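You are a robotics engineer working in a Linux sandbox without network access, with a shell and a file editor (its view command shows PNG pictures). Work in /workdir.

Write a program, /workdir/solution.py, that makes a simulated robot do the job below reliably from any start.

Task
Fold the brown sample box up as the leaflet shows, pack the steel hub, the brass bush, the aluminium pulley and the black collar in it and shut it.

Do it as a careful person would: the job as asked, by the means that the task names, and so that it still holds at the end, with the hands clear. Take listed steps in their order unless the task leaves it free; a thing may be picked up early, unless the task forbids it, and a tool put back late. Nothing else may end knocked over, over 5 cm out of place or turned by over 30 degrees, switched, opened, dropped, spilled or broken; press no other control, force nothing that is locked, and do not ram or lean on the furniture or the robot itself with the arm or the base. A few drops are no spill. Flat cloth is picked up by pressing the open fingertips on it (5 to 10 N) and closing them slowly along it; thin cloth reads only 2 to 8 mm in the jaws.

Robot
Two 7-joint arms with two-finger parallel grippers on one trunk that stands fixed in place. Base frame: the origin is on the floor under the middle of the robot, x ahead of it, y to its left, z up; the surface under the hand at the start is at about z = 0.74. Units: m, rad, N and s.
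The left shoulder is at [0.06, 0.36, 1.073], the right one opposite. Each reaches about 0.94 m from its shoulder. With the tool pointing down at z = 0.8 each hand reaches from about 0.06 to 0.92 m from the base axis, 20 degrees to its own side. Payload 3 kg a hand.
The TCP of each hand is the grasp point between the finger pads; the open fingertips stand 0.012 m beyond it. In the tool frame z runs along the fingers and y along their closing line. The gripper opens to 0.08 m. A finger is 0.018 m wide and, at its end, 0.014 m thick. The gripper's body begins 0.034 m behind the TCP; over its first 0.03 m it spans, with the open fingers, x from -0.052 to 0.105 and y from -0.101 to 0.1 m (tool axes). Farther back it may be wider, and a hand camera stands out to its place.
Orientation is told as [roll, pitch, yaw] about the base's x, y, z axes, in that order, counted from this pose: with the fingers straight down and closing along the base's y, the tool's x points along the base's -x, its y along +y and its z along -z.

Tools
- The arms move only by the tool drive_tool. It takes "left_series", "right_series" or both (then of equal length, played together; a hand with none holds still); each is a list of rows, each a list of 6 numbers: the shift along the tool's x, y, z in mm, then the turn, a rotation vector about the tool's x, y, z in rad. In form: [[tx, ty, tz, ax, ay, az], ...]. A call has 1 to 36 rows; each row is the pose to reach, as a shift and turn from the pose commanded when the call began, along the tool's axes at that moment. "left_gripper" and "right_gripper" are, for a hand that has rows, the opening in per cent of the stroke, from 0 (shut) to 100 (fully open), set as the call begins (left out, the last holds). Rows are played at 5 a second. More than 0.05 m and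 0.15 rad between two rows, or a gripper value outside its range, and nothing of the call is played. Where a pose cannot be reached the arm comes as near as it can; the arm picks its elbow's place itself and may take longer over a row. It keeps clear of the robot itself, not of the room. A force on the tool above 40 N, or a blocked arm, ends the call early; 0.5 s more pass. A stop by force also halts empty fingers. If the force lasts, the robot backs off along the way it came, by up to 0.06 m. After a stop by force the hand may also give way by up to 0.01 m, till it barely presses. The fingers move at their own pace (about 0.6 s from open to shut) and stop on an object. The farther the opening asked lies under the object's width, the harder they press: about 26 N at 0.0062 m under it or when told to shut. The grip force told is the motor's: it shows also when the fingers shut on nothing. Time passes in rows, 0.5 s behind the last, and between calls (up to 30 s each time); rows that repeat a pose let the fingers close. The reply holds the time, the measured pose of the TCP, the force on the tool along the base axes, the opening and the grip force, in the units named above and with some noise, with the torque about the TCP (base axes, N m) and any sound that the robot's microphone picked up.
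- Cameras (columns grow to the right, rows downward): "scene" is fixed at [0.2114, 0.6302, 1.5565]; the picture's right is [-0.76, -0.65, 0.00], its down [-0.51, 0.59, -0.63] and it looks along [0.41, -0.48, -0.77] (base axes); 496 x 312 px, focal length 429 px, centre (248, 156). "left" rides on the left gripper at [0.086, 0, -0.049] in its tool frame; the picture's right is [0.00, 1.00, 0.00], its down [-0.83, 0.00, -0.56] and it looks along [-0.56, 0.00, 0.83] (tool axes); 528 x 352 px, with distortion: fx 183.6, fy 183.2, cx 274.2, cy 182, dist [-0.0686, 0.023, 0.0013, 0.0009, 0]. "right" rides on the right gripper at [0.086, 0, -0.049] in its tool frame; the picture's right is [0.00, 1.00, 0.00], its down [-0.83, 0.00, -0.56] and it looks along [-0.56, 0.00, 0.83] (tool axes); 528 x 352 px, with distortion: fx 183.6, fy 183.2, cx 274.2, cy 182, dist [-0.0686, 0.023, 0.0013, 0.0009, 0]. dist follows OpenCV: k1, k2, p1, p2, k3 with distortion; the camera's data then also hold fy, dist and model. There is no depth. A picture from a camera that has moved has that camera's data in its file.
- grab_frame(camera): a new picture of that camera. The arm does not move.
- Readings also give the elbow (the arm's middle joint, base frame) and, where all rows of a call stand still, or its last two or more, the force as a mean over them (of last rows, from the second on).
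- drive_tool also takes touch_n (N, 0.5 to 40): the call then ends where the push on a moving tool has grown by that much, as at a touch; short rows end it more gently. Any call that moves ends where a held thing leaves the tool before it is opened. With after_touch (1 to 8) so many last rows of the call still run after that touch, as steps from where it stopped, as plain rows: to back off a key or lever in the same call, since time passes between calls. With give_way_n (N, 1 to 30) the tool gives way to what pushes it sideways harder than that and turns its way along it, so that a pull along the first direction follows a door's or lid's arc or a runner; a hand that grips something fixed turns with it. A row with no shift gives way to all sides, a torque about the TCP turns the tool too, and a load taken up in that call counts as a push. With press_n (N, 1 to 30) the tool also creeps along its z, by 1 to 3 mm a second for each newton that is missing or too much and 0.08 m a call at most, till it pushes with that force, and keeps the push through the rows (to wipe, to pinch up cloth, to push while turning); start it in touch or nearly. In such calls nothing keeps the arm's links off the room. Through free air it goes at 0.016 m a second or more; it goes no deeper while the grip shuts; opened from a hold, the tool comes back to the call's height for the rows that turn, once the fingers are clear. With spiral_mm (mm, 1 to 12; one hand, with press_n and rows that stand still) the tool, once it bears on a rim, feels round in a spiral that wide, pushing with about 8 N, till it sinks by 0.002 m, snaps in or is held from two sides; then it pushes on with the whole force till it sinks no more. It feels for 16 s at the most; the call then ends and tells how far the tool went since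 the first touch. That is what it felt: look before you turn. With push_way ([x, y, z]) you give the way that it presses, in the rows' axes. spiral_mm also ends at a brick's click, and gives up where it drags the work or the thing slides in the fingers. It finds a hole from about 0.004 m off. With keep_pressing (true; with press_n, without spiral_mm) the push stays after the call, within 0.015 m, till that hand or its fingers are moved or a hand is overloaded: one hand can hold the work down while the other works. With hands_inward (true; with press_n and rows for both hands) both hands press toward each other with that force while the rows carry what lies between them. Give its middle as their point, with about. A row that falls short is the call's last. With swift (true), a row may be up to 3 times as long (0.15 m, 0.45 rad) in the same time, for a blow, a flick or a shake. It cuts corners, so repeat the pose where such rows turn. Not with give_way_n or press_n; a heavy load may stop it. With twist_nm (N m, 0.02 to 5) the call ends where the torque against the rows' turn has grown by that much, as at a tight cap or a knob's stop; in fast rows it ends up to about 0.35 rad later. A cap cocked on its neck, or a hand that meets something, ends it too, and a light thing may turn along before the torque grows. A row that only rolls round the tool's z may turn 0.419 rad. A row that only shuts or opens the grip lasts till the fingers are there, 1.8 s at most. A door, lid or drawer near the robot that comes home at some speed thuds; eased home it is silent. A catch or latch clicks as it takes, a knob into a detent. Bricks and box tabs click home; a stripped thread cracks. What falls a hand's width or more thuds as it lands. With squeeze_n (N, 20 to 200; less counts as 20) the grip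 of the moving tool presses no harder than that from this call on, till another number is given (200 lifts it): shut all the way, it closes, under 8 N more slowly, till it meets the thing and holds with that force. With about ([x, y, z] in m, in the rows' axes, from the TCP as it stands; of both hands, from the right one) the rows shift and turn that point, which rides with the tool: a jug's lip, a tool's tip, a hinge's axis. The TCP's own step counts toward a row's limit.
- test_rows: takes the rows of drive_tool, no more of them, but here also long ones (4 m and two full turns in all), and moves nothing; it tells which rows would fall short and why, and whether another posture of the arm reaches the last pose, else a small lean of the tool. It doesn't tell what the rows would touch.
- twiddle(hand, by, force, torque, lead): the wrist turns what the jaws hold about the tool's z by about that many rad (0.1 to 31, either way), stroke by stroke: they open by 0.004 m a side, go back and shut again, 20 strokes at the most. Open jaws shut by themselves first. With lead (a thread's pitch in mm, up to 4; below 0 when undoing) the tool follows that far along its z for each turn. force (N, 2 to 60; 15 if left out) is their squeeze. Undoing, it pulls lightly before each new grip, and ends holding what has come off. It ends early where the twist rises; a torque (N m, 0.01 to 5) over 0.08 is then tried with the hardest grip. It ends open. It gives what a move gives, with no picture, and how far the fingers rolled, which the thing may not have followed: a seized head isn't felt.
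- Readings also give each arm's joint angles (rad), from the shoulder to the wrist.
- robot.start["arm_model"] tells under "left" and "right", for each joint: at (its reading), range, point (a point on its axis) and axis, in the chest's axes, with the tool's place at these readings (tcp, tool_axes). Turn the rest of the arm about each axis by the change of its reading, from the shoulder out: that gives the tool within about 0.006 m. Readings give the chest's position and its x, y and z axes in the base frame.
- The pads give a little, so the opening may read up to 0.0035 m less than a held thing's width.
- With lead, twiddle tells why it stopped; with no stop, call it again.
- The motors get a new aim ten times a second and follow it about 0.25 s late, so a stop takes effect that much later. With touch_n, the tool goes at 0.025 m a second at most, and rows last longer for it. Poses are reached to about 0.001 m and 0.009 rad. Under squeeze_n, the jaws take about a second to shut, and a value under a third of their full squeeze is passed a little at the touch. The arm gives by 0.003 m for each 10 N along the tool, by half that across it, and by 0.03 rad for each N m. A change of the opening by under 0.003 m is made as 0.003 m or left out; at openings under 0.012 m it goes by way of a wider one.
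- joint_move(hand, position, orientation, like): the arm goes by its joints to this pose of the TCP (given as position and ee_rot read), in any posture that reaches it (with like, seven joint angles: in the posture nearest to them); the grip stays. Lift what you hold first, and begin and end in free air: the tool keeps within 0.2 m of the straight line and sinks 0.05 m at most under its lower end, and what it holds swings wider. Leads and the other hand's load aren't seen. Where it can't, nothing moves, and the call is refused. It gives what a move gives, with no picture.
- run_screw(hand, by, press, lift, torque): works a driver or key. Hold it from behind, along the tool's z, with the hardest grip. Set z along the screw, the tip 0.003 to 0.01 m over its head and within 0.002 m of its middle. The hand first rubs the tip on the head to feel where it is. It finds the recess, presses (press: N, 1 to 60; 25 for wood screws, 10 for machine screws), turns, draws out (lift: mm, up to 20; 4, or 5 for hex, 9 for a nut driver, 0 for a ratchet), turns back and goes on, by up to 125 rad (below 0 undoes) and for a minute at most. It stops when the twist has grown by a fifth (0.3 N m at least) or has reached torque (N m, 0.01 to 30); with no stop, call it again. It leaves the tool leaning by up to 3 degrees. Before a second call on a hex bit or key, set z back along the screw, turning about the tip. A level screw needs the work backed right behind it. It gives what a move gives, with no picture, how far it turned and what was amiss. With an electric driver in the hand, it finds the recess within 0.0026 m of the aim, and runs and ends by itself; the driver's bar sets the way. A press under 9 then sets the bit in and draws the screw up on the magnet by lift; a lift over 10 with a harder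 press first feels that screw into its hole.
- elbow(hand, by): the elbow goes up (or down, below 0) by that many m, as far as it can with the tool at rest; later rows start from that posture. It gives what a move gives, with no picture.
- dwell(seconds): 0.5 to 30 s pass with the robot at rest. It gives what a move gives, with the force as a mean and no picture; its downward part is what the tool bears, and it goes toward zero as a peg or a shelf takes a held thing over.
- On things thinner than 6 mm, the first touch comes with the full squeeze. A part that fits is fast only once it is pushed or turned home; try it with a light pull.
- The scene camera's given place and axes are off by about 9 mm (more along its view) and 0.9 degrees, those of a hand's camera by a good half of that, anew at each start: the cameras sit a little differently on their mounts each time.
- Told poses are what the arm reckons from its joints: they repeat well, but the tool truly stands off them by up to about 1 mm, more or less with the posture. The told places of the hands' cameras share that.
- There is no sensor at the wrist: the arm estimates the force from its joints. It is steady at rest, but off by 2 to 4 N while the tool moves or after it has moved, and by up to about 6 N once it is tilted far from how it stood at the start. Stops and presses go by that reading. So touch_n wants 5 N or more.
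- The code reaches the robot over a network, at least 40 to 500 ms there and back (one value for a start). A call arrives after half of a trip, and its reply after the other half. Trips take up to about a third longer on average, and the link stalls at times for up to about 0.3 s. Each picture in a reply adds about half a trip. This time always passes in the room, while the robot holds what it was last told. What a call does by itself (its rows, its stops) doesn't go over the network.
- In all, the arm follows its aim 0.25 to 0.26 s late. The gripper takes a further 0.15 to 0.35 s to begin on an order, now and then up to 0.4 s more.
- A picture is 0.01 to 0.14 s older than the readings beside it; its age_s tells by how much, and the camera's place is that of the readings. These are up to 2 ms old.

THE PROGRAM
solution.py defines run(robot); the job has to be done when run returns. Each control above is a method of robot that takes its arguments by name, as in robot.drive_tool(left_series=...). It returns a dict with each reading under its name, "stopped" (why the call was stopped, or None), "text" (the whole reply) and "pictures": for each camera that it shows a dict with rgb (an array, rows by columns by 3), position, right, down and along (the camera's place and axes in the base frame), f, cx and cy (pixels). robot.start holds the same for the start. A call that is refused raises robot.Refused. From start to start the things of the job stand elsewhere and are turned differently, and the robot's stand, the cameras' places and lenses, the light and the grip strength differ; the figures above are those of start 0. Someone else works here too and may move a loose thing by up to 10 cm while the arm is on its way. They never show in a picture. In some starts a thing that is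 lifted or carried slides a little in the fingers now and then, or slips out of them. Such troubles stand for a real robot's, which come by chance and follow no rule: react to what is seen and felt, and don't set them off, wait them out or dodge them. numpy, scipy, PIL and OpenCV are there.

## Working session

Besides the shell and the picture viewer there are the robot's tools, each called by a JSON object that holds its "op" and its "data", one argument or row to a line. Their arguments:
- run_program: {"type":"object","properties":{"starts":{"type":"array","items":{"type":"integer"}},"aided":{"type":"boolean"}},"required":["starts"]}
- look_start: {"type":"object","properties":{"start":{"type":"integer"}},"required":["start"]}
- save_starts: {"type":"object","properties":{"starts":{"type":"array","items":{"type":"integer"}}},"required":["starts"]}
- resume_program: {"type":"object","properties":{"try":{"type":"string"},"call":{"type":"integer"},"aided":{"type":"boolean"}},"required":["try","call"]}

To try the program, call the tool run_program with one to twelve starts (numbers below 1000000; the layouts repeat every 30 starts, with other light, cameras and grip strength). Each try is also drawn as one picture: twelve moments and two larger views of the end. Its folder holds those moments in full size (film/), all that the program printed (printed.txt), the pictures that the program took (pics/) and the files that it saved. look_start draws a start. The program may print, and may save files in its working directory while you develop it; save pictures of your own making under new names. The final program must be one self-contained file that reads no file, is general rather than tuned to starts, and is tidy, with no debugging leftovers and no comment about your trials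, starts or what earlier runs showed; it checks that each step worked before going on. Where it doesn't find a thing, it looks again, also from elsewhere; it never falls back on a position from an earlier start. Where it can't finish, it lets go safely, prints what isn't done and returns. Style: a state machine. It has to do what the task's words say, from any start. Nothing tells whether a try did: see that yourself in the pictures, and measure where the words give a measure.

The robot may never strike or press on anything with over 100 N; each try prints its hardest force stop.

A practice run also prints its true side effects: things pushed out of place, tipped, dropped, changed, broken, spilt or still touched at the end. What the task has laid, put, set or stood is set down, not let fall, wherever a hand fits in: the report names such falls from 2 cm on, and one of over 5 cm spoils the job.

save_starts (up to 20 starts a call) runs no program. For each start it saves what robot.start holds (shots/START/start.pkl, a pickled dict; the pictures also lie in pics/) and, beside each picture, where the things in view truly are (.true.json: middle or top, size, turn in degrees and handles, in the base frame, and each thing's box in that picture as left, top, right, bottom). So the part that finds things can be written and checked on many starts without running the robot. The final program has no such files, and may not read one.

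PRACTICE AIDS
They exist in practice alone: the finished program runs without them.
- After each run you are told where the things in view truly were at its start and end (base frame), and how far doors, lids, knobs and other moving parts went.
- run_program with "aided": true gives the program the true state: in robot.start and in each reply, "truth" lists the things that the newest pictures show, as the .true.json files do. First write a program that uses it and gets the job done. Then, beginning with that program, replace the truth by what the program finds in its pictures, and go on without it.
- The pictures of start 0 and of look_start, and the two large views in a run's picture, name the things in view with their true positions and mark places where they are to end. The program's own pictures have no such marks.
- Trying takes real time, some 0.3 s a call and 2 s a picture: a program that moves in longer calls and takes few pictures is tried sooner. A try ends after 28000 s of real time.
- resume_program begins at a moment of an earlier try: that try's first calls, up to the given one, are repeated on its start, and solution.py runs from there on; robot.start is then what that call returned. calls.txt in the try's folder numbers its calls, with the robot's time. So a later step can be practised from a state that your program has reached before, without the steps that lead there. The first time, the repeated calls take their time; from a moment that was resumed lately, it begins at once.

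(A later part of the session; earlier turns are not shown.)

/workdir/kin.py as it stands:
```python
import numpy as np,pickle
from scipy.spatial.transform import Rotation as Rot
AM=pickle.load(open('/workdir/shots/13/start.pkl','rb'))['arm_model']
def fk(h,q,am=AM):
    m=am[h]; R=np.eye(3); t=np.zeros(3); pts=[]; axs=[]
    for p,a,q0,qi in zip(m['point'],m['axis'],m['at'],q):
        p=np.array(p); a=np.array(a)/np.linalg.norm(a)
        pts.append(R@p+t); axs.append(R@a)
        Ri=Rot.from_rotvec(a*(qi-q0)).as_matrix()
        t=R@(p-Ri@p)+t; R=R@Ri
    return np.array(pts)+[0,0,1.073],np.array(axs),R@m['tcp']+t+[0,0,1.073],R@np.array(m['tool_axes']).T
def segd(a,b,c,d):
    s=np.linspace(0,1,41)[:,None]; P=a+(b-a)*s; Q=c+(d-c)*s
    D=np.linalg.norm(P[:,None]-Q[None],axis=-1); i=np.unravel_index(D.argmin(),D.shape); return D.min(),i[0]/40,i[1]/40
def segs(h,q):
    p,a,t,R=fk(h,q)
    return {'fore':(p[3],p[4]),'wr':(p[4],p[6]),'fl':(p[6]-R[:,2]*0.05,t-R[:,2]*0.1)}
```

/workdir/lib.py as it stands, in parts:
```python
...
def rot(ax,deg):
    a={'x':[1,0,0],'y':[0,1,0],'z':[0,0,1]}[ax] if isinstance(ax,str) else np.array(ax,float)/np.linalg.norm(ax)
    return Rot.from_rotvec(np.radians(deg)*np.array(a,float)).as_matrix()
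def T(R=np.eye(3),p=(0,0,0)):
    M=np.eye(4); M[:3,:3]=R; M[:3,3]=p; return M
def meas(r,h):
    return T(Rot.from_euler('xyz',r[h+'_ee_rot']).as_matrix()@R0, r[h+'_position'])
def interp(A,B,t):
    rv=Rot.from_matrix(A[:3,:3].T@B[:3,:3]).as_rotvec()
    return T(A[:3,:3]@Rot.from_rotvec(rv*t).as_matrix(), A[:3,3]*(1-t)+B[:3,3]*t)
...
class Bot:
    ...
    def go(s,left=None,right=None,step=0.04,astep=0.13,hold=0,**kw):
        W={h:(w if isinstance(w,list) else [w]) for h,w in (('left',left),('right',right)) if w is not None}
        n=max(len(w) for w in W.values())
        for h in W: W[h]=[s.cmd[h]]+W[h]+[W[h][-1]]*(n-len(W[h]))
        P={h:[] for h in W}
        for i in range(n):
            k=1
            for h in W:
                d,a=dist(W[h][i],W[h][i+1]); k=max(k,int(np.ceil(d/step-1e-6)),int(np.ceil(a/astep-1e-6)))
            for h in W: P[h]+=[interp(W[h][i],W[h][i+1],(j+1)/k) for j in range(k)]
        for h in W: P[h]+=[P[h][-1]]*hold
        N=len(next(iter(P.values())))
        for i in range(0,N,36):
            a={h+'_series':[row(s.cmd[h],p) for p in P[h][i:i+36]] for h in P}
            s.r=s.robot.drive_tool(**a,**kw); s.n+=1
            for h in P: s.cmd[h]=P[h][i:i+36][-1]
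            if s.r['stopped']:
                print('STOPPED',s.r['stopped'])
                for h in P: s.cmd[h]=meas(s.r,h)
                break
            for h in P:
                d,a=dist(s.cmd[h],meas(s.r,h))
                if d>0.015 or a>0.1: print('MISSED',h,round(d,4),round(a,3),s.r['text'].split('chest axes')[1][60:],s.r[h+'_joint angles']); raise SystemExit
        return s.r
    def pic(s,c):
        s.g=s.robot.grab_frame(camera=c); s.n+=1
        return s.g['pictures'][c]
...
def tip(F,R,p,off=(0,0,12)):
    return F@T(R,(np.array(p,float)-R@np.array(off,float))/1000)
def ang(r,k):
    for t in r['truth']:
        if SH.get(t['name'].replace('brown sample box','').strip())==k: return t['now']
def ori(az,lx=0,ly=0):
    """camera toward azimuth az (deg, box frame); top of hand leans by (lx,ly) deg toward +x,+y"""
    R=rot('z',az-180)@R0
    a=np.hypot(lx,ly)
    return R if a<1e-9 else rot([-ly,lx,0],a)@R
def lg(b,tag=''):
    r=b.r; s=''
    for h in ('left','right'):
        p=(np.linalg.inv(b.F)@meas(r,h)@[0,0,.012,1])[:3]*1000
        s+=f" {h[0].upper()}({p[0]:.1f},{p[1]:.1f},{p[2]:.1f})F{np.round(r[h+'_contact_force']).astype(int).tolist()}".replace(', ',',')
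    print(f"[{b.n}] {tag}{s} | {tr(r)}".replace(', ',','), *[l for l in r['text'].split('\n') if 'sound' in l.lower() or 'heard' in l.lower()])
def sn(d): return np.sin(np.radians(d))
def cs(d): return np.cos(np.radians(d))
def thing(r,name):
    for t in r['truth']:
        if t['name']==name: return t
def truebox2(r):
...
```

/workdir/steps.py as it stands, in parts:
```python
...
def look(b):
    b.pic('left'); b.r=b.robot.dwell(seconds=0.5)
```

{"op": "resume_program", "data": {
  "try": "028_start13",
  "call": 53,
  "aided": true
}}

```text
start 13: the program ran to its end; ended at 136 s after 37 calls; force stops 0; side effects: none; picture: runs/030_start13/film.png
truly, at the start (base frame, m): brown sample box middle [0.508, 0.151, 0.741], turned 0.0 degrees; steel hub middle [0.575, -0.122, 0.75], turned 137.0 degrees; brown sample box inside top [0.508, 0.153, 0.743], turned 0.0 degrees; brass bush middle [0.431, -0.043, 0.75], turned -177.0 degrees; aluminium pulley middle [0.55, -0.251, 0.75], turned -21.0 degrees; black collar middle [0.46, -0.185, 0.748], turned 71.0 degrees; brown sample box back wall middle [0.508, 0.252, 0.741], turned to -0.0 degrees (shut 90.0, open 0.0); brown sample box right back ear middle [0.618, 0.252, 0.741], turned to 0.0 degrees (shut 90.0, open 0.0); brown sample box right side middle [0.619, 0.152, 0.741], turned to 0.0 degrees (shut 90.0, open 0.0); brown sample box lid middle [0.508, 0.348, 0.741], turned to 0.0 degrees (shut 90.0, open 0.0); brown sample box right lid wing middle [0.608, 0.351, 0.741], turned to 0.0 degrees (shut 90.0, open 0.0); brown sample box left back ear middle [0.398, 0.251, 0.741], turned to 0.0 degrees (shut 90.0, open 0.0); brown sample box left side middle [0.398, 0.151, 0.741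], turned to 0.0 degrees (shut 90.0, open 0.0); brown sample box left lid wing middle [0.407, 0.35, 0.741], turned to 0.0 degrees (shut 90.0, open 0.0); brown sample box front wall middle [0.509, 0.051, 0.741], turned to -0.0 degrees (shut 90.0, open 0.0); brown sample box right front ear middle [0.619, 0.049, 0.741], turned to -0.0 degrees (shut 90.0, open 0.0)
truly, at the end (base frame, m): brown sample box middle [0.52, 0.053, 0.742], turned -25.0 degrees; steel hub middle [0.699, -0.329, 0.75], turned -134.0 degrees; brown sample box inside top [0.521, 0.054, 0.743], turned -25.0 degrees; brass bush middle [0.619, -0.329, 0.75], turned -82.0 degrees; aluminium pulley middle [0.55, -0.251, 0.75], turned -21.0 degrees; brown sample box right side middle [0.621, 0.007, 0.742], turned to 0.0 degrees (shut 90.0, open 0.0); brown sample box left side middle [0.42, 0.099, 0.742], turned to 0.0 degrees (shut 90.0, open 0.0); brown sample box right back ear middle [0.662, 0.098, 0.742], turned to 0.0 degrees (shut 90.0, open 0.0); brown sample box right front ear middle [0.578, -0.086, 0.742], turned to 0.0 degrees (shut 90.0, open 0.0); brown sample box front wall middle [0.478, -0.039, 0.742], turned to -0.0 degrees (shut 90.0, open 0.0); brown sample box back wall middle [0.562, 0.144, 0.742], turned to -0.0 degrees (shut 90.0, open 0.0); brown sample box left back ear middle [0.461, 0.19, 0.742], turned to 0.0 degrees (shut 90.0, open 0.0); brown sample box left front ear middle [0.377, 0.006, 0.742], turned to 0.0 degrees (shut 90.0, open 0.0); brown sample box wall top middle [0.467, -0.064, 0.741], turned to -0.0 degrees (shut 90.0, open 0.0); brown sample box inner wall middle [0.456, -0.088, 0.742], turned to 0.0 degrees (shut 90.0, open 0.0); brown sample box right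 lid wing middle [0.694, 0.192, 0.742], turned to 0.0 degrees (shut 90.0, open 0.0)
truly, parts that move: brown sample box back wall turns from 90 (shut) to 0 (open) degrees: -0 at the start, -0 to -0 on the way, -0 at the end; brown sample box right back ear turns from 90 (shut) to 0 (open) degrees: 0 at the start, 0 to 0 on the way, 0 at the end; brown sample box right side turns from 90 (shut) to 0 (open) degrees: 0 at the start, 0 to 0 on the way, 0 at the end; brown sample box lid turns from 90 (shut) to 0 (open) degrees: 0 at the start, 0 to 0 on the way, 0 at the end; brown sample box right lid wing turns from 90 (shut) to 0 (open) degrees: 0 at the start, 0 to 0 on the way, 0 at the end; brown sample box left back ear turns from 90 (shut) to 0 (open) degrees: 0 at the start, 0 to 0 on the way, 0 at the end; brown sample box left side turns from 90 (shut) to 0 (open) degrees: 0 at the start, 0 to 0 on the way, 0 at the end; brown sample box left lid wing turns from 90 (shut) to 0 (open) degrees: 0 at the start, 0 to 0 on the way, 0 at the end
MISSED left 0.0604 0.005  [0.881, 0.211, -0.213, 2.651, 0.148, 0.29, 0.099]
a -136 [('0.178', 'fl', 'wr', '0.0', '0.2'), ('0.179', 'fl', 'fore', '0.0', '0.925')] [0.215, -0.1271, 1.2412] [0.166, 0.259, 1.3652]
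MISSED left 0.1224 0.004  [0.915, 0.101, -0.213, 2.843, 0.115, 0.201, 0.15]
b -198 [('0.182', 'fl', 'fore', '0.0', '0.95'), ('0.184', 'fl', 'wr', '0.0', '0.0')] [0.175, -0.111, 1.25] [0.1419, 0.2821, 1.379]
MISSED left 0.0578 0.006  [0.958, 0.244, -0.309, 2.787, -0.096, -0.131, 0.328]
c -137 [('0.165', 'fl', 'fore', '0.0', '0.975'), ('0.165', 'fl', 'wr', '0.0', '0.0')] [0.1751, -0.1111, 1.251] [0.1681, 0.2498, 1.3609]
MISSED left 0.1322 0.004  [0.707, 0.194, -0.054, 2.681, 0.051, 0.265, 0.169]
d -144 [('0.184', 'fl', 'fore', '0.0', '0.9'), ('0.189', 'fl', 'wr', '0.0', '0.0')] [0.21, -0.1159, 1.2301] [0.1711, 0.272, 1.367]
MISSED left 0.0493 0.004  [0.74, 0.227, -0.093, 2.621, 0.082, 0.291, 0.138]
E a -125 [('0.172', 'fl', 'wr', '0.0', '0.275'), ('0.177', 'fl', 'fore', '0.0', '1.0')] [0.237, -0.155, 1.2561] [0.1772, 0.264, 1.3629]
MISSED left 0.1058 0.007  [0.763, 0.131, -0.091, 2.793, 0.052, 0.222, 0.178]
E b -182 [('0.182', 'fl', 'fore', '0.0', '1.0'), ('0.182', 'fl', 'wr', '0.0', '0.075')] [0.21, -0.147, 1.27] [0.154, 0.281, 1.376]
MISSED left 0.1049 0.004  [0.726, 0.243, -0.082, 2.592, 0.063, 0.312, 0.15]
E d -117 [('0.181', 'fl', 'fore', '0.0', '1.0'), ('0.181', 'fl', 'wr', '0.0', '0.075')] [0.254, -0.1719, 1.2571] [0.1812, 0.262, 1.36]
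E e -55 [('0.163', 'fl', 'wr', '1.0', '0.675'), ('0.163', 'wr', 'wr', '1.0', '0.675')] [0.2561, -0.171, 1.253] [0.2109, 0.2509, 1.3409]
```

```bash
cd /workdir
cat >> steps.py <<'EOF'
def turn(b,**goal):
    """go to poses in the air, turning about the vertical the way joint 7 allows"""
    W={}
    for h,G in goal.items():
        A=b.cmd[h]; dead=88 if h=='right' else -71
        az=lambda M: (np.degrees(np.arctan2(-M[0,1],M[1,1]))+180-dead)%360 if 0 else (np.degrees(np.arctan2(M[0,1],-M[1,1]))-dead)%360
        a0,a1=az(A),az(G); d=a1-a0
        G0=T(rot('z',-d)@G[:3,:3],G[:3,3]); W[h]=[]
        for t in (1/3,2/3,1):
            M=interp(A,G0,t); M[:3,:3]=rot('z',d*t)@M[:3,:3]; W[h].append(M)
    b.go(**W)
def lift_side(b,s,top=36):
    F=b.F=truebox2(b.r); w,h=('left','right') if s<0 else ('right','left')
    az=180 if s<0 else 0
    def W(e,z,lean): return tip(F,ori(az,-s*lean),[s*e,0,z],(-9,0,12))
    def Hd(z): return tip(F,ori(az,-s*30),[-s*30,0,z],(-9,0,12))
    turn(b,**{h:Hd(100),w:W(170,100,0)})
    b.go(**{w:[W(138,20,4),W(138,8,4),W(138,4,4),W(138,3,4)],h:[Hd(25),Hd(12),Hd(7),Hd(6)]},left_gripper=70,right_gripper=70)
    b.go(**{w:W(138,0,4),h:Hd(2)},step=0.0007); b.go(**{h:Hd(-4)},step=0.002); lg(b,'down')
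    b.go(**{w:W(131,0,4)},step=0.001); lg(b,'in')
    def arc(t,sq): return W(86.5+48.5*cs(t)+1.5*sn(t)-sq, 48.5*sn(t)+1.5*(1-cs(t))-0.3,4-t/10)
    for t in (12,24,top):
        b.go(**{w:[arc(t-8,4.5),arc(t-4,4.5),arc(t,4.5)]}); lg(b,f'arc {t}')
    b.go(**{w:[W(140,30,0),W(160,60,0)]},step=0.01); b.go(**{h:[Hd(5),Hd(60)]}); lg(b,'rest')
EOF
cat > solution.py <<'EOF'
import sys; sys.path.insert(0,'/workdir')
from steps import *
def run(robot):
    b=Bot(robot); look(b)
    lift_side(b,-1); lift_side(b,1)
    if min(ang(b.r,'Ls'),ang(b.r,'Rs'))<5: return
    F=b.F=truebox2(b.r)
    def P(e,z,lean):
        return dict(left=tip(F,ori(180,lean),[-e,0,z],(-9,0,12)),right=tip(F,ori(0,-lean),[e,0,z],(-9,0,12)))
    def PP(l):
        ps=[P(*a) for a in l]; return {h:[p[h] for p in ps] for h in ('left','right')}
    turn(b,**P(150,80,0))
    b.go(**PP([(142,30,-5),(142,4,-5)]),step=0.01)
    def arc(t,sq): return (86.5+48.5*cs(t)+1.5*sn(t)-sq, 48.5*sn(t)-8,-8)
    b.go(**PP([arc(15,0),arc(15,3),arc(25,5),arc(35,5),arc(45,4),arc(55,3)]),step=0.003); lg(b,'55')
    def over(t): return (86.5+38*cs(t)+1.5*sn(t)-2,1.5+38*sn(t)-1.5*cs(t)-max(0,t-90)/30,-10-min(10,(t-90)/2))
    b.go(**PP([(100,36,-10),over(90)]),step=0.006); lg(b,'90')
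    b.go(**P(122,37,-10),step=0.006,hold=3); lg(b,'rest')
    b.go(**PP([over(t) for t in (90,105,120)]),step=0.006); lg(b,'120')
    b.go(**PP([over(105),over(90),(110,37,-10)]),step=0.006,hold=3); lg(b,'rest')
    b.go(**PP([over(t) for t in (90,105,120)]),step=0.006); b.r=robot.dwell(seconds=15); lg(b,'120 dwell')
    b.go(**PP([over(105),over(90),(110,37,-10)]),step=0.006,hold=3); lg(b,'rest')
    b.go(**PP([over(t) for t in (90,105,120,130,140)]),step=0.006); lg(b,'140')
    b.go(**PP([over(120),over(105),over(90),(110,37,-10)]),step=0.006,hold=3); lg(b,'rest')
    b.r=robot.dwell(seconds=30); lg(b,'rest 30')
EOF
```

```text
(no output)
```

{"op": "resume_program", "data": {
  "try": "028_start13",
  "call": 53,
  "aided": true
}}

```text
start 13: the program ran to its end; ended at 128 s after 22 calls; force stops 0; side effects: none; picture: runs/031_start13/film.png
truly, at the start (base frame, m): brown sample box middle [0.508, 0.151, 0.741], turned 0.0 degrees; steel hub middle [0.575, -0.122, 0.75], turned 137.0 degrees; brown sample box inside top [0.508, 0.153, 0.743], turned 0.0 degrees; brass bush middle [0.431, -0.043, 0.75], turned -177.0 degrees; aluminium pulley middle [0.55, -0.251, 0.75], turned -21.0 degrees; black collar middle [0.46, -0.185, 0.748], turned 71.0 degrees; brown sample box back wall middle [0.508, 0.252, 0.741], turned to -0.0 degrees (shut 90.0, open 0.0); brown sample box right back ear middle [0.618, 0.252, 0.741], turned to 0.0 degrees (shut 90.0, open 0.0); brown sample box right side middle [0.619, 0.152, 0.741], turned to 0.0 degrees (shut 90.0, open 0.0); brown sample box lid middle [0.508, 0.348, 0.741], turned to 0.0 degrees (shut 90.0, open 0.0); brown sample box right lid wing middle [0.608, 0.351, 0.741], turned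 to 0.0 degrees (shut 90.0, open 0.0); brown sample box left back ear middle [0.398, 0.251, 0.741], turned to 0.0 degrees (shut 90.0, open 0.0); brown sample box left side middle [0.398, 0.151, 0.741], turned to 0.0 degrees (shut 90.0, open 0.0); brown sample box left lid wing middle [0.407, 0.35, 0.741], turned to 0.0 degrees (shut 90.0, open 0.0); brown sample box front wall middle [0.509, 0.051, 0.741], turned to -0.0 degrees (shut 90.0, open 0.0); brown sample box right front ear middle [0.619, 0.049, 0.741], turned to -0.0 degrees (shut 90.0, open 0.0)
truly, at the end (base frame, m): brown sample box middle [0.521, 0.052, 0.742], turned -25.0 degrees; steel hub middle [0.699, -0.329, 0.75], turned -134.0 degrees; brown sample box inside top [0.522, 0.054, 0.743], turned -25.0 degrees; brass bush middle [0.619, -0.329, 0.75], turned -82.0 degrees; aluminium pulley middle [0.55, -0.251, 0.75], turned -21.0 degrees; black collar middle [0.399, -0.329, 0.748], turned 161.0 degrees; brown sample box right side middle [0.622, 0.006, 0.742], turned to 0.0 degrees (shut 90.0, open 0.0); brown sample box left side middle [0.421, 0.099, 0.742], turned to 1.0 degrees (shut 90.0, open 0.0); brown sample box back wall middle [0.564, 0.144, 0.742], turned to -0.0 degrees (shut 90.0, open 0.0); brown sample box front wall middle [0.479, -0.039, 0.742], turned to 0.0 degrees (shut 90.0, open 0.0); brown sample box right back ear middle [0.664, 0.097, 0.742], turned to 0.0 degrees (shut 90.0, open 0.0); brown sample box right front ear middle [0.579, -0.087, 0.742], turned to 0.0 degrees (shut 90.0, open 0.0); brown sample box left back ear middle [0.463, 0.19, 0.742], turned to 0.0 degrees (shut 90.0, open 0.0); brown sample box wall top middle [0.468, -0.064, 0.742], turned to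 -0.0 degrees (shut 90.0, open 0.0); brown sample box left front ear middle [0.378, 0.006, 0.742], turned to 0.0 degrees (shut 90.0, open 0.0); brown sample box inner wall middle [0.456, -0.089, 0.742], turned to 0.0 degrees (shut 90.0, open 0.0)
truly, parts that move: brown sample box back wall turns from 90 (shut) to 0 (open) degrees: -0 at the start, -0 to -0 on the way, -0 at the end; brown sample box right back ear turns from 90 (shut) to 0 (open) degrees: 0 at the start, 0 to 0 on the way, 0 at the end; brown sample box right side turns from 90 (shut) to 0 (open) degrees: 0 at the start, 0 to 1.2 on the way, 0 at the end; brown sample box lid turns from 90 (shut) to 0 (open) degrees: 0 at the start, 0 to 0 on the way, 0 at the end; brown sample box right lid wing turns from 90 (shut) to 0 (open) degrees: 0 at the start, 0 to 0 on the way, 0 at the end; brown sample box left back ear turns from 90 (shut) to 0 (open) degrees: 0 at the start, 0 to 0 on the way, 0 at the end; brown sample box left side turns from 90 (shut) to 0 (open) degrees: 0 at the start, 0 to 1 on the way, 1 at the end; brown sample box left lid wing turns from 90 (shut) to 0 (open) degrees: 0 at the start, 0 to 0 on the way, 0 at the end
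[5] down L(-147.9,-0.2,1.1)F[1,-2,1] R(22.5,0.5,6.9)F[-4,0,14] | box[0.521,0.053,0.741] y-25.0 t0
[6] in L(-142.5,0.4,0.9)F[-3,1,0] R(23.4,0.8,6.9)F[-2,1,13] | box[0.521,0.053,0.741] y-25.0 t0
[7] arc 12 L(-139.7,-0.2,10.6)F[0,0,-2] R(23.9,0.8,6.9)F[-1,1,13] | box[0.522,0.053,0.741] y-25.0 t0 Ls=1.0
[8] arc 24 L(-137.2,0.3,20.8)F[0,0,-2] R(23.9,0.8,6.8)F[-1,0,13] | box[0.522,0.053,0.741] y-25.0 t0 Ls=1.0
[9] arc 36 L(-131.8,-0.4,29.4)F[2,-1,0] R(23.9,0.8,6.8)F[-1,1,13] | box[0.522,0.053,0.741] y-25.0 t0 Ls=1.0
[11] rest L(-169.9,-0.2,60.6)F[1,-1,-1] R(21.2,-0.3,65.6)F[1,1,0] | box[0.522,0.053,0.742] y-25.0 t0 Ls=1.0
STOPPED stopped in row 8 (left hand): the arm was blocked (arm near the other arm); the commanded pose is now the measured one
[15] down L(-22.3,-0.3,7.2)F[-2,1,17] R(146.7,0.0,1.2)F[0,2,2] | box[0.522,0.052,0.741] y-25.0 t0 Ls=1.0
[16] in L(-22.4,-0.5,7.2)F[-3,1,18] R(143.6,-0.6,1.4)F[8,0,0] | box[0.522,0.052,0.741] y-25.0 t0 Rs=1.2 Ls=1.0
[17] arc 12 L(-22.6,-0.6,7.2)F[-2,0,16] R(138.0,-0.8,10.4)F[0,0,1] | box[0.521,0.052,0.741] y-25.0 t0 Ls=1.0
[18] arc 24 L(-22.4,-0.5,7.2)F[-3,1,17] R(135.5,-0.0,20.2)F[-1,1,0] | box[0.521,0.052,0.741] y-25.0 t0 Ls=1.0
[19] arc 36 L(-22.4,-0.5,7.2)F[-3,1,18] R(130.7,-0.5,29.1)F[0,1,-2] | box[0.521,0.052,0.741] y-25.0 t0 Ls=1.0
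[21] rest L(-22.7,0.7,64.1)F[1,-1,-2] R(168.9,-0.1,60.3)F[0,2,-1] | box[0.521,0.052,0.742] y-25.0 t0 Ls=1.0
```

```bash
cd /workdir && cat > solution.py <<'EOF'
import sys; sys.path.insert(0,'/workdir')
from steps import *
def run(robot):
    b=Bot(robot); b.pic('right'); b.r=robot.dwell(seconds=0.5)
    F=b.F=truebox2(b.r); s=1; w='right'; az=0
    def W(e,z,lean): return tip(F,ori(az,-s*lean),[s*e,0,z],(-9 if lean>=0 else 9,0,12))@T(p=[0,0,0]) if lean>=0 else tip(F,ori(az,-s*lean),[s*(e+18),0,z],(9,0,12))
    b.cmd['left']=b.cmd['left']@T(p=[0,0,.008]); b.go(left=b.cmd['left'],step=0.002)
    for lean,e in [(4,131),(0,131),(-4,131),(12,131),(4,128),(20,130)]:
        b.go(right=[W(139,10,lean),W(139,4,lean),W(139,3,lean)],step=0.01); b.go(right=W(139,-0.3,lean),step=0.0007)
        b.go(right=W(e,-0.3,lean),step=0.001)
        o=f'lean {lean} e {e} F={b.r["right_contact_force"]} '
        for z in (2,4,6,8,10,13):
            b.go(right=W(e-z*z/97,z,lean),step=0.001)
            f=F[:3,:3].T@b.r['right_contact_force']; p=(np.linalg.inv(F)@meas(b.r,'right')@[-.009,0,.012,1])[:3]*1000
            o+=f"| {p[0]:.1f} z{p[2]:.1f} N{f[0]:.0f} {ang(b.r,'Rs')} "
        print(o)
EOF
```

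```text
(no output)
```

{"op": "resume_program", "data": {
  "try": "031_start13",
  "call": 68,
  "aided": true
}}

```text
start 13: the program ran to its end; ended at 200 s after 57 calls; force stops 0; side effects: sample box is still touched; picture: runs/032_start13/film.png
truly, at the start (base frame, m): brown sample box middle [0.508, 0.151, 0.741], turned 0.0 degrees; steel hub middle [0.575, -0.122, 0.75], turned 137.0 degrees; brown sample box inside top [0.508, 0.153, 0.743], turned 0.0 degrees; brass bush middle [0.431, -0.043, 0.75], turned -177.0 degrees; aluminium pulley middle [0.55, -0.251, 0.75], turned -21.0 degrees; black collar middle [0.46, -0.185, 0.748], turned 71.0 degrees; brown sample box back wall middle [0.508, 0.252, 0.741], turned to -0.0 degrees (shut 90.0, open 0.0); brown sample box right back ear middle [0.618, 0.252, 0.741], turned to 0.0 degrees (shut 90.0, open 0.0); brown sample box right side middle [0.619, 0.152, 0.741], turned to 0.0 degrees (shut 90.0, open 0.0); brown sample box lid middle [0.508, 0.348, 0.741], turned to 0.0 degrees (shut 90.0, open 0.0); brown sample box right lid wing middle [0.608, 0.351, 0.741], turned to 0.0 degrees (shut 90.0, open 0.0); brown sample box left back ear middle [0.398, 0.251, 0.741], turned to 0.0 degrees (shut 90.0, open 0.0); brown sample box left side middle [0.398, 0.151, 0.741], turned to 0.0 degrees (shut 90.0, open 0.0); brown sample box left lid wing middle [0.407, 0.35, 0.741], turned to 0.0 degrees (shut 90.0, open 0.0); brown sample box front wall middle [0.509, 0.051, 0.741], turned to -0.0 degrees (shut 90.0, open 0.0); brown sample box right front ear middle [0.619, 0.049, 0.741], turned to -0.0 degrees (shut 90.0, open 0.0)
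truly, at the end (base frame, m): brown sample box middle [0.519, 0.054, 0.741], turned -25.0 degrees; steel hub middle [0.699, -0.329, 0.75], turned -134.0 degrees; brown sample box inside top [0.52, 0.055, 0.743], turned -25.0 degrees; brass bush middle [0.619, -0.329, 0.75], turned -82.0 degrees; aluminium pulley middle [0.55, -0.251, 0.75], turned -21.0 degrees; brown sample box right side middle [0.62, 0.007, 0.742], turned to 1.3 degrees (shut 90.0, open 0.0); brown sample box left side middle [0.419, 0.1, 0.742], turned to 1.0 degrees (shut 90.0, open 0.0); brown sample box front wall middle [0.477, -0.038, 0.742], turned to 0.0 degrees (shut 90.0, open 0.0); brown sample box back wall middle [0.561, 0.145, 0.741], turned to 0.0 degrees (shut 90.0, open 0.0); brown sample box right back ear middle [0.661, 0.098, 0.742], turned to 0.0 degrees (shut 90.0, open 0.0); brown sample box right front ear middle [0.576, -0.086, 0.742], turned to 0.0 degrees (shut 90.0, open 0.0); brown sample box wall top middle [0.465, -0.063, 0.742], turned to -0.0 degrees (shut 90.0, open 0.0); brown sample box left back ear middle [0.461, 0.191, 0.742], turned to 0.0 degrees (shut 90.0, open 0.0); brown sample box left front ear middle [0.376, 0.007, 0.742], turned to 0.0 degrees (shut 90.0, open 0.0); brown sample box inner wall middle [0.454, -0.087, 0.742], turned to 0.0 degrees (shut 90.0, open 0.0); brown sample box lid middle [0.601, 0.232, 0.741], turned to -0.0 degrees (shut 90.0, open 0.0)
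truly, parts that move: brown sample box back wall turns from 90 (shut) to 0 (open) degrees: -0 at the start, -0 to -0 on the way, 0 at the end; brown sample box right back ear turns from 90 (shut) to 0 (open) degrees: 0 at the start, 0 to 0 on the way, 0 at the end; brown sample box right side turns from 90 (shut) to 0 (open) degrees: 0 at the start, 0 to 2.9 on the way, 1.3 at the end; brown sample box lid turns from 90 (shut) to 0 (open) degrees: 0 at the start, 0 to 0 on the way, -0 at the end; brown sample box right lid wing turns from 90 (shut) to 0 (open) degrees: 0 at the start, 0 to 0 on the way, 0 at the end; brown sample box left back ear turns from 90 (shut) to 0 (open) degrees: 0 at the start, 0 to 0 on the way, 0 at the end; brown sample box left side turns from 90 (shut) to 0 (open) degrees: 0 at the start, 0 to 1 on the way, 1 at the end; brown sample box left lid wing turns from 90 (shut) to 0 (open) degrees: 0 at the start, 0 to 0 on the way, 0 at the end
lean 4 e 131 F=[4.8, -1.9, 0.1] | 132.3 z1.2 N4 1.7 | 130.8 z3.6 N2 2.9 | 130.2 z5.6 N-1 1.2 | 129.9 z8.0 N-1 1.2 | 129.6 z10.5 N-1 1.2 | 128.9 z12.6 N-1 1.2 
lean 0 e 131 F=[1.5, 0.2, 0.9] | 131.2 z1.1 N0 1.9 | 131.0 z3.9 N-1 1.3 | 130.9 z6.1 N-2 1.2 | 130.7 z7.1 N-2 1.2 | 129.8 z9.0 N-2 1.2 | 129.1 z12.8 N-2 1.2 
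lean -4 e 131 F=[2.3, 0.5, 1.8] | 131.2 z3.0 N2 1.1 | 130.0 z4.5 N-1 1.3 | 130.2 z7.2 N-2 1.3 | 130.3 z9.5 N-3 1.3 | 130.3 z11.7 N-2 1.3 | 129.4 z13.7 N-1 1.3 
lean 12 e 131 F=[-1.3, 1.3, 0.8] | 138.6 z5.3 N-2 1.3 | 138.6 z7.7 N-1 1.3 | 138.3 z8.6 N-1 1.3 | 138.3 z10.7 N-1 1.3 | 137.9 z12.7 N-1 1.3 | 137.1 z16.0 N-1 1.3 
lean 4 e 128 F=[1.5, 0.7, 0.8] | 135.6 z5.0 N1 1.3 | 135.8 z7.2 N-0 1.3 | 135.9 z9.3 N-0 1.3 | 135.3 z10.6 N-0 1.3 | 135.3 z13.1 N-2 1.3 | 134.2 z15.4 N-0 1.3 
lean 20 e 130 F=[0.5, 2.3, 1.2] | 137.9 z12.3 N-1 1.3 | 137.7 z14.5 N-1 1.3 | 137.5 z15.5 N-1 1.3 | 137.2 z18.2 N-2 1.3 | 137.0 z19.4 N-2 1.3 | 136.3 z23.3 N-1 1.3
```

```bash
cd /workdir && cat > solution.py <<'EOF'
import sys; sys.path.insert(0,'/workdir')
from steps import *
def run(robot):
    b=Bot(robot); b.pic('right'); b.r=robot.dwell(seconds=0.5)
    F=b.F=truebox2(b.r); s=1; w='right'; az=0
    def W(e,z,lean): return tip(F,ori(az,-s*lean),[s*e,0,z],(-9,0,12))
    def Hd(z): return tip(F,ori(az,-s*36),[-s*35,0,z],(-9,0,12))
    b.go(left=[Hd(12),Hd(6)],right=W(139,10,0),step=0.01); b.go(left=Hd(2),step=0.001); b.go(left=Hd(-8),step=0.002); lg(b,'hold')
    for lean,N in [(0,9),(0,13),(3,13),(0,17)]:
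        b.go(right=[W(139,10,lean),W(139,4,lean),W(139,3,lean)],step=0.01); b.go(right=W(139,-0.5,lean),step=0.0007)
        e=132; b.go(right=W(e,-0.5,lean),step=0.001)
        for i in range(5):
            n=(F[:3,:3].T@b.r['right_contact_force'])[0]
            if n>N-1: break
            e-=min(4,(N-n)/1.3); b.go(right=W(e,-0.5,lean),step=0.001)
        o=f'lean {lean} e {e:.1f} N={n:.0f} '
        for z in (2,5,8,11,13):
            b.go(right=W(e-z*z/97,z,lean),step=0.0015)
            f=F[:3,:3].T@b.r['right_contact_force']; p=(np.linalg.inv(F)@meas(b.r,'right')@[-.009,0,.012,1])[:3]*1000
            o+=f"| {p[0]:.1f} z{p[2]:.1f} N{f[0]:.0f} {ang(b.r,'Rs')} "
        print(o,thing(b.r,'brown sample box')['centre'])
EOF
```

```text
(no output)
```

{"op": "resume_program", "data": {
  "try": "031_start13",
  "call": 68,
  "aided": true
}}

```text
start 13: the program ran to its end; ended at 197 s after 57 calls; force stops 0; side effects: none; picture: runs/033_start13/film.png
truly, at the start (base frame, m): brown sample box middle [0.508, 0.151, 0.741], turned 0.0 degrees; steel hub middle [0.575, -0.122, 0.75], turned 137.0 degrees; brown sample box inside top [0.508, 0.153, 0.743], turned 0.0 degrees; brass bush middle [0.431, -0.043, 0.75], turned -177.0 degrees; aluminium pulley middle [0.55, -0.251, 0.75], turned -21.0 degrees; black collar middle [0.46, -0.185, 0.748], turned 71.0 degrees; brown sample box back wall middle [0.508, 0.252, 0.741], turned to -0.0 degrees (shut 90.0, open 0.0); brown sample box right back ear middle [0.618, 0.252, 0.741], turned to 0.0 degrees (shut 90.0, open 0.0); brown sample box right side middle [0.619, 0.152, 0.741], turned to 0.0 degrees (shut 90.0, open 0.0); brown sample box lid middle [0.508, 0.348, 0.741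], turned to 0.0 degrees (shut 90.0, open 0.0); brown sample box right lid wing middle [0.608, 0.351, 0.741], turned to 0.0 degrees (shut 90.0, open 0.0); brown sample box left back ear middle [0.398, 0.251, 0.741], turned to 0.0 degrees (shut 90.0, open 0.0); brown sample box left side middle [0.398, 0.151, 0.741], turned to 0.0 degrees (shut 90.0, open 0.0); brown sample box left lid wing middle [0.407, 0.35, 0.741], turned to 0.0 degrees (shut 90.0, open 0.0); brown sample box front wall middle [0.509, 0.051, 0.741], turned to -0.0 degrees (shut 90.0, open 0.0); brown sample box right front ear middle [0.619, 0.049, 0.741], turned to -0.0 degrees (shut 90.0, open 0.0)
truly, at the end (base frame, m): brown sample box middle [0.501, 0.064, 0.742], turned -26.0 degrees; brown sample box inside top [0.501, 0.066, 0.743], turned -26.0 degrees; brass bush middle [0.619, -0.329, 0.75], turned -82.0 degrees; aluminium pulley middle [0.55, -0.251, 0.75], turned -21.0 degrees; brown sample box right side middle [0.6, 0.017, 0.742], turned to -0.0 degrees (shut 90.0, open 0.0); brown sample box front wall middle [0.457, -0.027, 0.742], turned to -0.0 degrees (shut 90.0, open 0.0); brown sample box left side middle [0.401, 0.112, 0.742], turned to 1.0 degrees (shut 90.0, open 0.0); brown sample box back wall middle [0.544, 0.155, 0.742], turned to -0.0 degrees (shut 90.0, open 0.0); brown sample box right back ear middle [0.643, 0.107, 0.742], turned to 0.0 degrees (shut 90.0, open 0.0); brown sample box right front ear middle [0.556, -0.076, 0.742], turned to 0.0 degrees (shut 90.0, open 0.0); brown sample box wall top middle [0.445, -0.051, 0.742], turned to -0.0 degrees (shut 90.0, open 0.0); brown sample box left front ear middle [0.357, 0.02, 0.742], turned to 0.0 degrees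 (shut 90.0, open 0.0); brown sample box left back ear middle [0.444, 0.202, 0.742], turned to 0.0 degrees (shut 90.0, open 0.0); brown sample box inner wall middle [0.434, -0.076, 0.742], turned to 0.0 degrees (shut 90.0, open 0.0); brown sample box lid middle [0.585, 0.241, 0.742], turned to 0.0 degrees (shut 90.0, open 0.0); brown sample box right lid wing middle [0.677, 0.201, 0.742], turned to 0.0 degrees (shut 90.0, open 0.0)
truly, parts that move: brown sample box back wall turns from 90 (shut) to 0 (open) degrees: -0 at the start, -0 to -0 on the way, -0 at the end; brown sample box right back ear turns from 90 (shut) to 0 (open) degrees: 0 at the start, 0 to 0 on the way, 0 at the end; brown sample box right side turns from 90 (shut) to 0 (open) degrees: 0 at the start, 0 to 0 on the way, -0 at the end; brown sample box lid turns from 90 (shut) to 0 (open) degrees: 0 at the start, 0 to 0 on the way, 0 at the end; brown sample box right lid wing turns from 90 (shut) to 0 (open) degrees: 0 at the start, 0 to 0 on the way, 0 at the end; brown sample box left back ear turns from 90 (shut) to 0 (open) degrees: 0 at the start, 0 to 0 on the way, 0 at the end; brown sample box left side turns from 90 (shut) to 0 (open) degrees: 0 at the start, 0 to 1 on the way, 1 at the end; brown sample box left lid wing turns from 90 (shut) to 0 (open) degrees: 0 at the start, 0 to 0 on the way, 0 at the end
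[4] hold L(-25.4,0.4,8.9)F[2,-1,-1] R(147.8,-0.1,9.3)F[-1,1,0] | box[0.522,0.053,0.742] y-25.0 t0 Ls=1.0
lean 0 e 112.0 N=2 | 111.5 z2.2 N-0 -0.0 | 111.6 z4.6 N-1 -0.0 | 111.0 z8.0 N-0 -0.0 | 110.4 z10.5 N-0 -0.0 | 109.8 z13.1 N-0 -0.0  [0.501, 0.064, 0.742]
lean 0 e 112.0 N=1 | 112.1 z2.0 N0 -0.0 | 112.0 z4.9 N-1 -0.0 | 111.5 z7.2 N-1 -0.0 | 110.7 z10.7 N-1 -0.0 | 110.7 z13.1 N-0 -0.0  [0.501, 0.064, 0.742]
lean 3 e 112.0 N=-0 | 112.0 z2.0 N-1 -0.0 | 111.7 z5.4 N-2 -0.0 | 111.0 z7.8 N-2 -0.0 | 110.8 z10.4 N-2 -0.0 | 109.7 z13.0 N-0 -0.0  [0.501, 0.064, 0.742]
lean 0 e 112.0 N=3 | 111.6 z1.7 N-1 -0.0 | 111.6 z4.1 N-1 -0.0 | 111.9 z7.9 N-2 -0.0 | 110.8 z10.4 N-2 -0.0 | 110.6 z12.9 N-2 -0.0  [0.501, 0.064, 0.742]
```

```bash
cd /workdir && python - <<'EOF'
s=open('lib.py').read()
s=s.replace("""                if d>0.015 or a>0.1: print('MISSED',h,round(d,4),round(a,3),s.r['text'].split('chest axes')[1][60:],s.r[h+'_joint angles']); raise SystemExit""",
"""                f=np.linalg.norm(s.r[h+'_contact_force'])
                if d>0.003+f*0.0005 or a>0.03+f*0.004: print('SHORT',s.n,h,round(d,4),round(a,3),round(f),s.r[h+'_joint angles'])
                if d>0.015+f*0.0005 or a>0.15: raise SystemExit""")
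open('lib.py','w').write(s)
s=open('steps.py').read()
a=s.index('def lift_side')
s=s[:a]+'''def force(b,h): return b.F[:3,:3].T@b.r[h+'_contact_force']
def lift_side(b,s,top=36,N=12,lean=1):
    F=b.F=truebox2(b.r); w,h=('left','right') if s<0 else ('right','left')
    az=180 if s<0 else 0
    def W(e,z,lean): return tip(F,ori(az,-s*lean),[s*e,s*15,z],(-9,0,12))
    def Hd(z): return tip(F,ori(s*90,0,s*17),[-s*30,s*30,z],(9,0,12))
    turn(b,**{h:Hd(100),w:W(170,100,0)})
    b.go(**{w:[W(139,20,lean),W(139,8,lean),W(139,4,lean),W(139,3,lean)],h:[Hd(25),Hd(12),Hd(7),Hd(6)]},**{w+'_gripper':100,h+'_gripper':70})
    b.go(**{w:W(139,-0.5,lean),h:Hd(2)},step=0.0007); b.go(**{h:Hd(-6)},step=0.002); lg(b,'down')
    e=132; b.go(**{w:W(e,-0.5,lean)},step=0.001)
    for i in range(5):
        n=s*force(b,w)[0]
        if n>N-1: break
        e-=min(4,(N-n)/1.3); b.go(**{w:W(e,-0.5,lean)},step=0.001)
    lg(b,f'in {e:.1f}')
    def arc(t): return W(e+48.5*(cs(t)-1)+1.5*sn(t), 48.5*sn(t)+1.5*(1-cs(t))-0.5,lean-t/10)
    t0=0
    for t in (4,8,14,20,28,top):
        b.go(**{w:[arc(a) for a in np.linspace(t0,t,4)[1:]]}); lg(b,f'arc {t}'); t0=t
    b.go(**{w:[W(140,30,0),W(160,60,0)]},step=0.01); b.go(**{h:[Hd(5),Hd(60)]}); lg(b,'rest')
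'''
s=s.replace("ori(az,-s*lean),[s*e,s*15,z]","ori(az,-s*lean),[s*e,s*15,z]")
open('steps.py','w').write(s)
import shutil; shutil.copy('runs/031_start13/solution.py','solution.py')
EOF
grep -n "def Hd" steps.py
```

```text
46:    def Hd(z): return tip(F,ori(s*90,0,s*17),[-s*30,s*30,z],(9,0,12))
```

{"op": "resume_program", "data": {
  "try": "028_start13",
  "call": 53,
  "aided": true
}}

```text
start 13: the program ran to its end; ended at 134 s after 31 calls; force stops 0; side effects: none; picture: runs/034_start13/film.png
truly, at the start (base frame, m): brown sample box middle [0.508, 0.151, 0.741], turned 0.0 degrees; steel hub middle [0.575, -0.122, 0.75], turned 137.0 degrees; brown sample box inside top [0.508, 0.153, 0.743], turned 0.0 degrees; brass bush middle [0.431, -0.043, 0.75], turned -177.0 degrees; aluminium pulley middle [0.55, -0.251, 0.75], turned -21.0 degrees; black collar middle [0.46, -0.185, 0.748], turned 71.0 degrees; brown sample box back wall middle [0.508, 0.252, 0.741], turned to -0.0 degrees (shut 90.0, open 0.0); brown sample box right back ear middle [0.618, 0.252, 0.741], turned to 0.0 degrees (shut 90.0, open 0.0); brown sample box right side middle [0.619, 0.152, 0.741], turned to 0.0 degrees (shut 90.0, open 0.0); brown sample box lid middle [0.508, 0.348, 0.741], turned to 0.0 degrees (shut 90.0, open 0.0); brown sample box right lid wing middle [0.608, 0.351, 0.741], turned to 0.0 degrees (shut 90.0, open 0.0); brown sample box left back ear middle [0.398, 0.251, 0.741], turned to 0.0 degrees (shut 90.0, open 0.0); brown sample box left side middle [0.398, 0.151, 0.741], turned to 0.0 degrees (shut 90.0, open 0.0); brown sample box left lid wing middle [0.407, 0.35, 0.741], turned to 0.0 degrees (shut 90.0, open 0.0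); brown sample box front wall middle [0.509, 0.051, 0.741], turned to -0.0 degrees (shut 90.0, open 0.0); brown sample box right front ear middle [0.619, 0.049, 0.741], turned to -0.0 degrees (shut 90.0, open 0.0)
truly, at the end (base frame, m): brown sample box middle [0.523, 0.051, 0.742], turned -25.0 degrees; steel hub middle [0.699, -0.329, 0.75], turned -134.0 degrees; brown sample box inside top [0.523, 0.053, 0.743], turned -25.0 degrees; brass bush middle [0.619, -0.329, 0.75], turned -82.0 degrees; aluminium pulley middle [0.55, -0.251, 0.75], turned -21.0 degrees; black collar middle [0.399, -0.329, 0.748], turned 161.0 degrees; brown sample box right side middle [0.623, 0.004, 0.742], turned to 0.6 degrees (shut 90.0, open 0.0); brown sample box back wall middle [0.565, 0.143, 0.741], turned to -0.0 degrees (shut 90.0, open 0.0); brown sample box left side middle [0.422, 0.098, 0.742], turned to 0.7 degrees (shut 90.0, open 0.0); brown sample box right back ear middle [0.665, 0.095, 0.742], turned to 0.0 degrees (shut 90.0, open 0.0); brown sample box left back ear middle [0.465, 0.189, 0.742], turned to 0.0 degrees (shut 90.0, open 0.0); brown sample box right front ear middle [0.58, -0.088, 0.742], turned to 0.0 degrees (shut 90.0, open 0.0); brown sample box front wall middle [0.48, -0.04, 0.742], turned to 0.0 degrees (shut 90.0, open 0.0); brown sample box left front ear middle [0.379, 0.005, 0.742], turned to 0.0 degrees (shut 90.0, open 0.0); brown sample box wall top middle [0.468, -0.065, 0.742], turned to -0.0 degrees (shut 90.0, open 0.0); brown sample box lid middle [0.606, 0.229, 0.741], turned to 0.0 degrees (shut 90.0, open 0.0)
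truly, parts that move: brown sample box back wall turns from 90 (shut) to 0 (open) degrees: -0 at the start, -0 to -0 on the way, -0 at the end; brown sample box right back ear turns from 90 (shut) to 0 (open) degrees: 0 at the start, 0 to 0 on the way, 0 at the end; brown sample box right side turns from 90 (shut) to 0 (open) degrees: 0 at the start, 0 to 5 on the way, 0.6 at the end; brown sample box lid turns from 90 (shut) to 0 (open) degrees: 0 at the start, 0 to 0 on the way, 0 at the end; brown sample box right lid wing turns from 90 (shut) to 0 (open) degrees: 0 at the start, 0 to 0 on the way, 0 at the end; brown sample box left back ear turns from 90 (shut) to 0 (open) degrees: 0 at the start, 0 to 0 on the way, 0 at the end; brown sample box left side turns from 90 (shut) to 0 (open) degrees: 0 at the start, 0 to 5.9 on the way, 0.7 at the end; brown sample box left lid wing turns from 90 (shut) to 0 (open) degrees: 0 at the start, 0 to 0 on the way, 0 at the end
[5] down L(-148.3,-14.4,1.6)F[1,-1,1] R(29.9,-21.1,6.3)F[-5,-2,23] | box[0.52,0.053,0.741] y-25.0 t0
[8] in 124.9 L(-139.2,-14.4,0.6)F[-11,5,4] R(33.4,-20.4,6.3)F[2,-2,19] | box[0.524,0.052,0.741] y-25.0 t0
[9] arc 4 L(-138.8,-14.1,2.9)F[-10,4,-1] R(33.6,-20.3,6.2)F[2,-2,19] | box[0.525,0.052,0.741] y-25.0 t0 Ls=2.9
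[10] arc 8 L(-138.5,-14.1,6.4)F[-8,5,-3] R(33.8,-20.4,6.2)F[2,-2,19] | box[0.525,0.052,0.741] y-25.0 t0 Ls=5.9
[11] arc 14 L(-133.2,-14.2,12.8)F[1,-1,-1] R(33.8,-20.4,6.2)F[2,-2,19] | box[0.525,0.052,0.741] y-25.0 t0 Ls=0.7
[12] arc 20 L(-132.3,-14.1,17.5)F[-1,-1,-1] R(33.7,-20.3,6.2)F[2,-2,20] | box[0.525,0.052,0.741] y-25.0 t0 Ls=0.7
[13] arc 28 L(-129.9,-14.8,23.4)F[1,-1,-1] R(33.7,-20.3,6.2)F[2,-2,19] | box[0.525,0.052,0.741] y-25.0 t0 Ls=0.7
[14] arc 36 L(-126.0,-14.6,29.7)F[1,-3,-2] R(33.7,-20.3,6.2)F[2,-2,20] | box[0.525,0.052,0.741] y-25.0 t0 Ls=0.7
[16] rest L(-169.2,-14.4,61.1)F[2,0,0] R(29.9,-21.6,62.9)F[0,1,1] | box[0.523,0.052,0.741] y-25.0 t0 Ls=0.7
[20] down L(-30.3,22.6,5.2)F[-6,1,22] R(147.2,14.8,1.2)F[0,1,2] | box[0.523,0.052,0.741] y-25.0 t0 Ls=0.7
[22] in 128.0 L(-30.3,22.5,5.2)F[-5,2,21] R(143.7,14.3,2.5)F[12,-3,2] | box[0.522,0.052,0.741] y-25.0 t0 Rs=1.3 Ls=0.7
[23] arc 4 L(-30.5,22.4,5.2)F[-6,2,22] R(143.4,13.8,5.6)F[11,-3,-1] | box[0.522,0.052,0.741] y-25.0 t0 Rs=5.0 Ls=0.7
[24] arc 8 L(-30.6,22.4,5.2)F[-6,3,22] R(135.6,15.4,7.8)F[-1,1,0] | box[0.522,0.052,0.741] y-25.0 t0 Rs=0.6 Ls=0.7
[25] arc 14 L(-30.5,22.3,5.2)F[-5,2,21] R(135.7,14.9,12.2)F[-1,2,-1] | box[0.522,0.052,0.741] y-25.0 t0 Rs=0.6 Ls=0.7
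[26] arc 20 L(-30.3,22.4,5.2)F[-4,1,21] R(133.7,15.0,18.1)F[-1,2,0] | box[0.522,0.051,0.741] y-25.0 t0 Rs=0.6 Ls=0.7
[27] arc 28 L(-30.2,22.3,5.2)F[-4,2,21] R(131.9,15.0,23.8)F[0,2,0] | box[0.522,0.051,0.741] y-25.0 t0 Rs=0.6 Ls=0.7
[28] arc 36 L(-30.1,22.3,5.2)F[-4,1,20] R(128.7,14.7,29.4)F[-1,1,0] | box[0.523,0.051,0.741] y-25.0 t0 Rs=0.6 Ls=0.7
[30] rest L(-30.4,22.3,63.2)F[0,-4,-1] R(169.0,15.0,61.0)F[-1,2,1] | box[0.523,0.051,0.742] y-25.0 t0 Rs=0.6 Ls=0.7
```

```bash
cd /workdir && cat > solution.py <<'EOF'
import sys; sys.path.insert(0,'/workdir')
from steps import *
def run(robot):
    b=Bot(robot); b.pic('left'); b.r=robot.dwell(seconds=0.5)
    F=b.F=truebox2(b.r); s=-1
    def Hd(z): return tip(F,ori(s*90,0,s*17),[-s*30,s*30,z],(9,0,12))
    b.go(right=Hd(-7),step=0.002)
    def W(e,z,lean,yaw=0,roll=0): return tip(F,rot('z',yaw)@rot('x',roll)@ori(180,lean),[-e,-15,z],(-9,0,12))
    def st(): return f"N{-force(b,'left')[0]:.0f} {ang(b.r,'Ls')} | "
    def engage(N,lean,yaw=0):
        b.go(left=[W(141,10,lean,yaw),W(141,4,lean,yaw),W(141,3,lean,yaw)],step=0.01); b.go(left=W(141,-0.5,lean,yaw),step=0.0007)
        e=131; b.go(left=W(e,-0.5,lean,yaw),step=0.0015)
        for i in range(4):
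            n=-force(b,'left')[0]
            if n>N-1: break
            e-=min(4,(N-n)/1.0); b.go(left=W(e,-0.5,lean,yaw),step=0.001)
        return e
    def arc(e,t): return e+48.5*(cs(t)-1)+1.5*sn(t), 48.5*sn(t)-0.5
    # gentle pre-raise then retry
    e=engage(7,1); b.go(left=W(*arc(e,4),1),step=0.001); o='pre '+st(); b.go(left=W(141,3,1),step=0.002); o+=st()
    e=engage(10,1); o+=st()
    for t in (4,7,10,13,16): b.go(left=W(*arc(e,t),1),step=0.001); o+=st()
    print(o)
    e=engage(10,5); o='follow '+st()
    for t in (4,7,10,13,16): b.go(left=W(*arc(e,t),max(5,t)),step=0.001); o+=st()
    print(o)
    e=engage(8,2,3); o='walk '+st()
    b.go(left=W(e,1.7,2,3,-2.7),step=0.001,astep=0.01); o+=st()
    b.go(left=W(e,1.7,2,-3,-2.7),astep=0.02); o+=st()
    for t in (4,7,10,13,16,20,25,30): b.go(left=W(*arc(e-1,t+2.7),2,-3,-2.7),step=0.001); o+=st()
    print(o)
EOF
```

```text
(no output)
```

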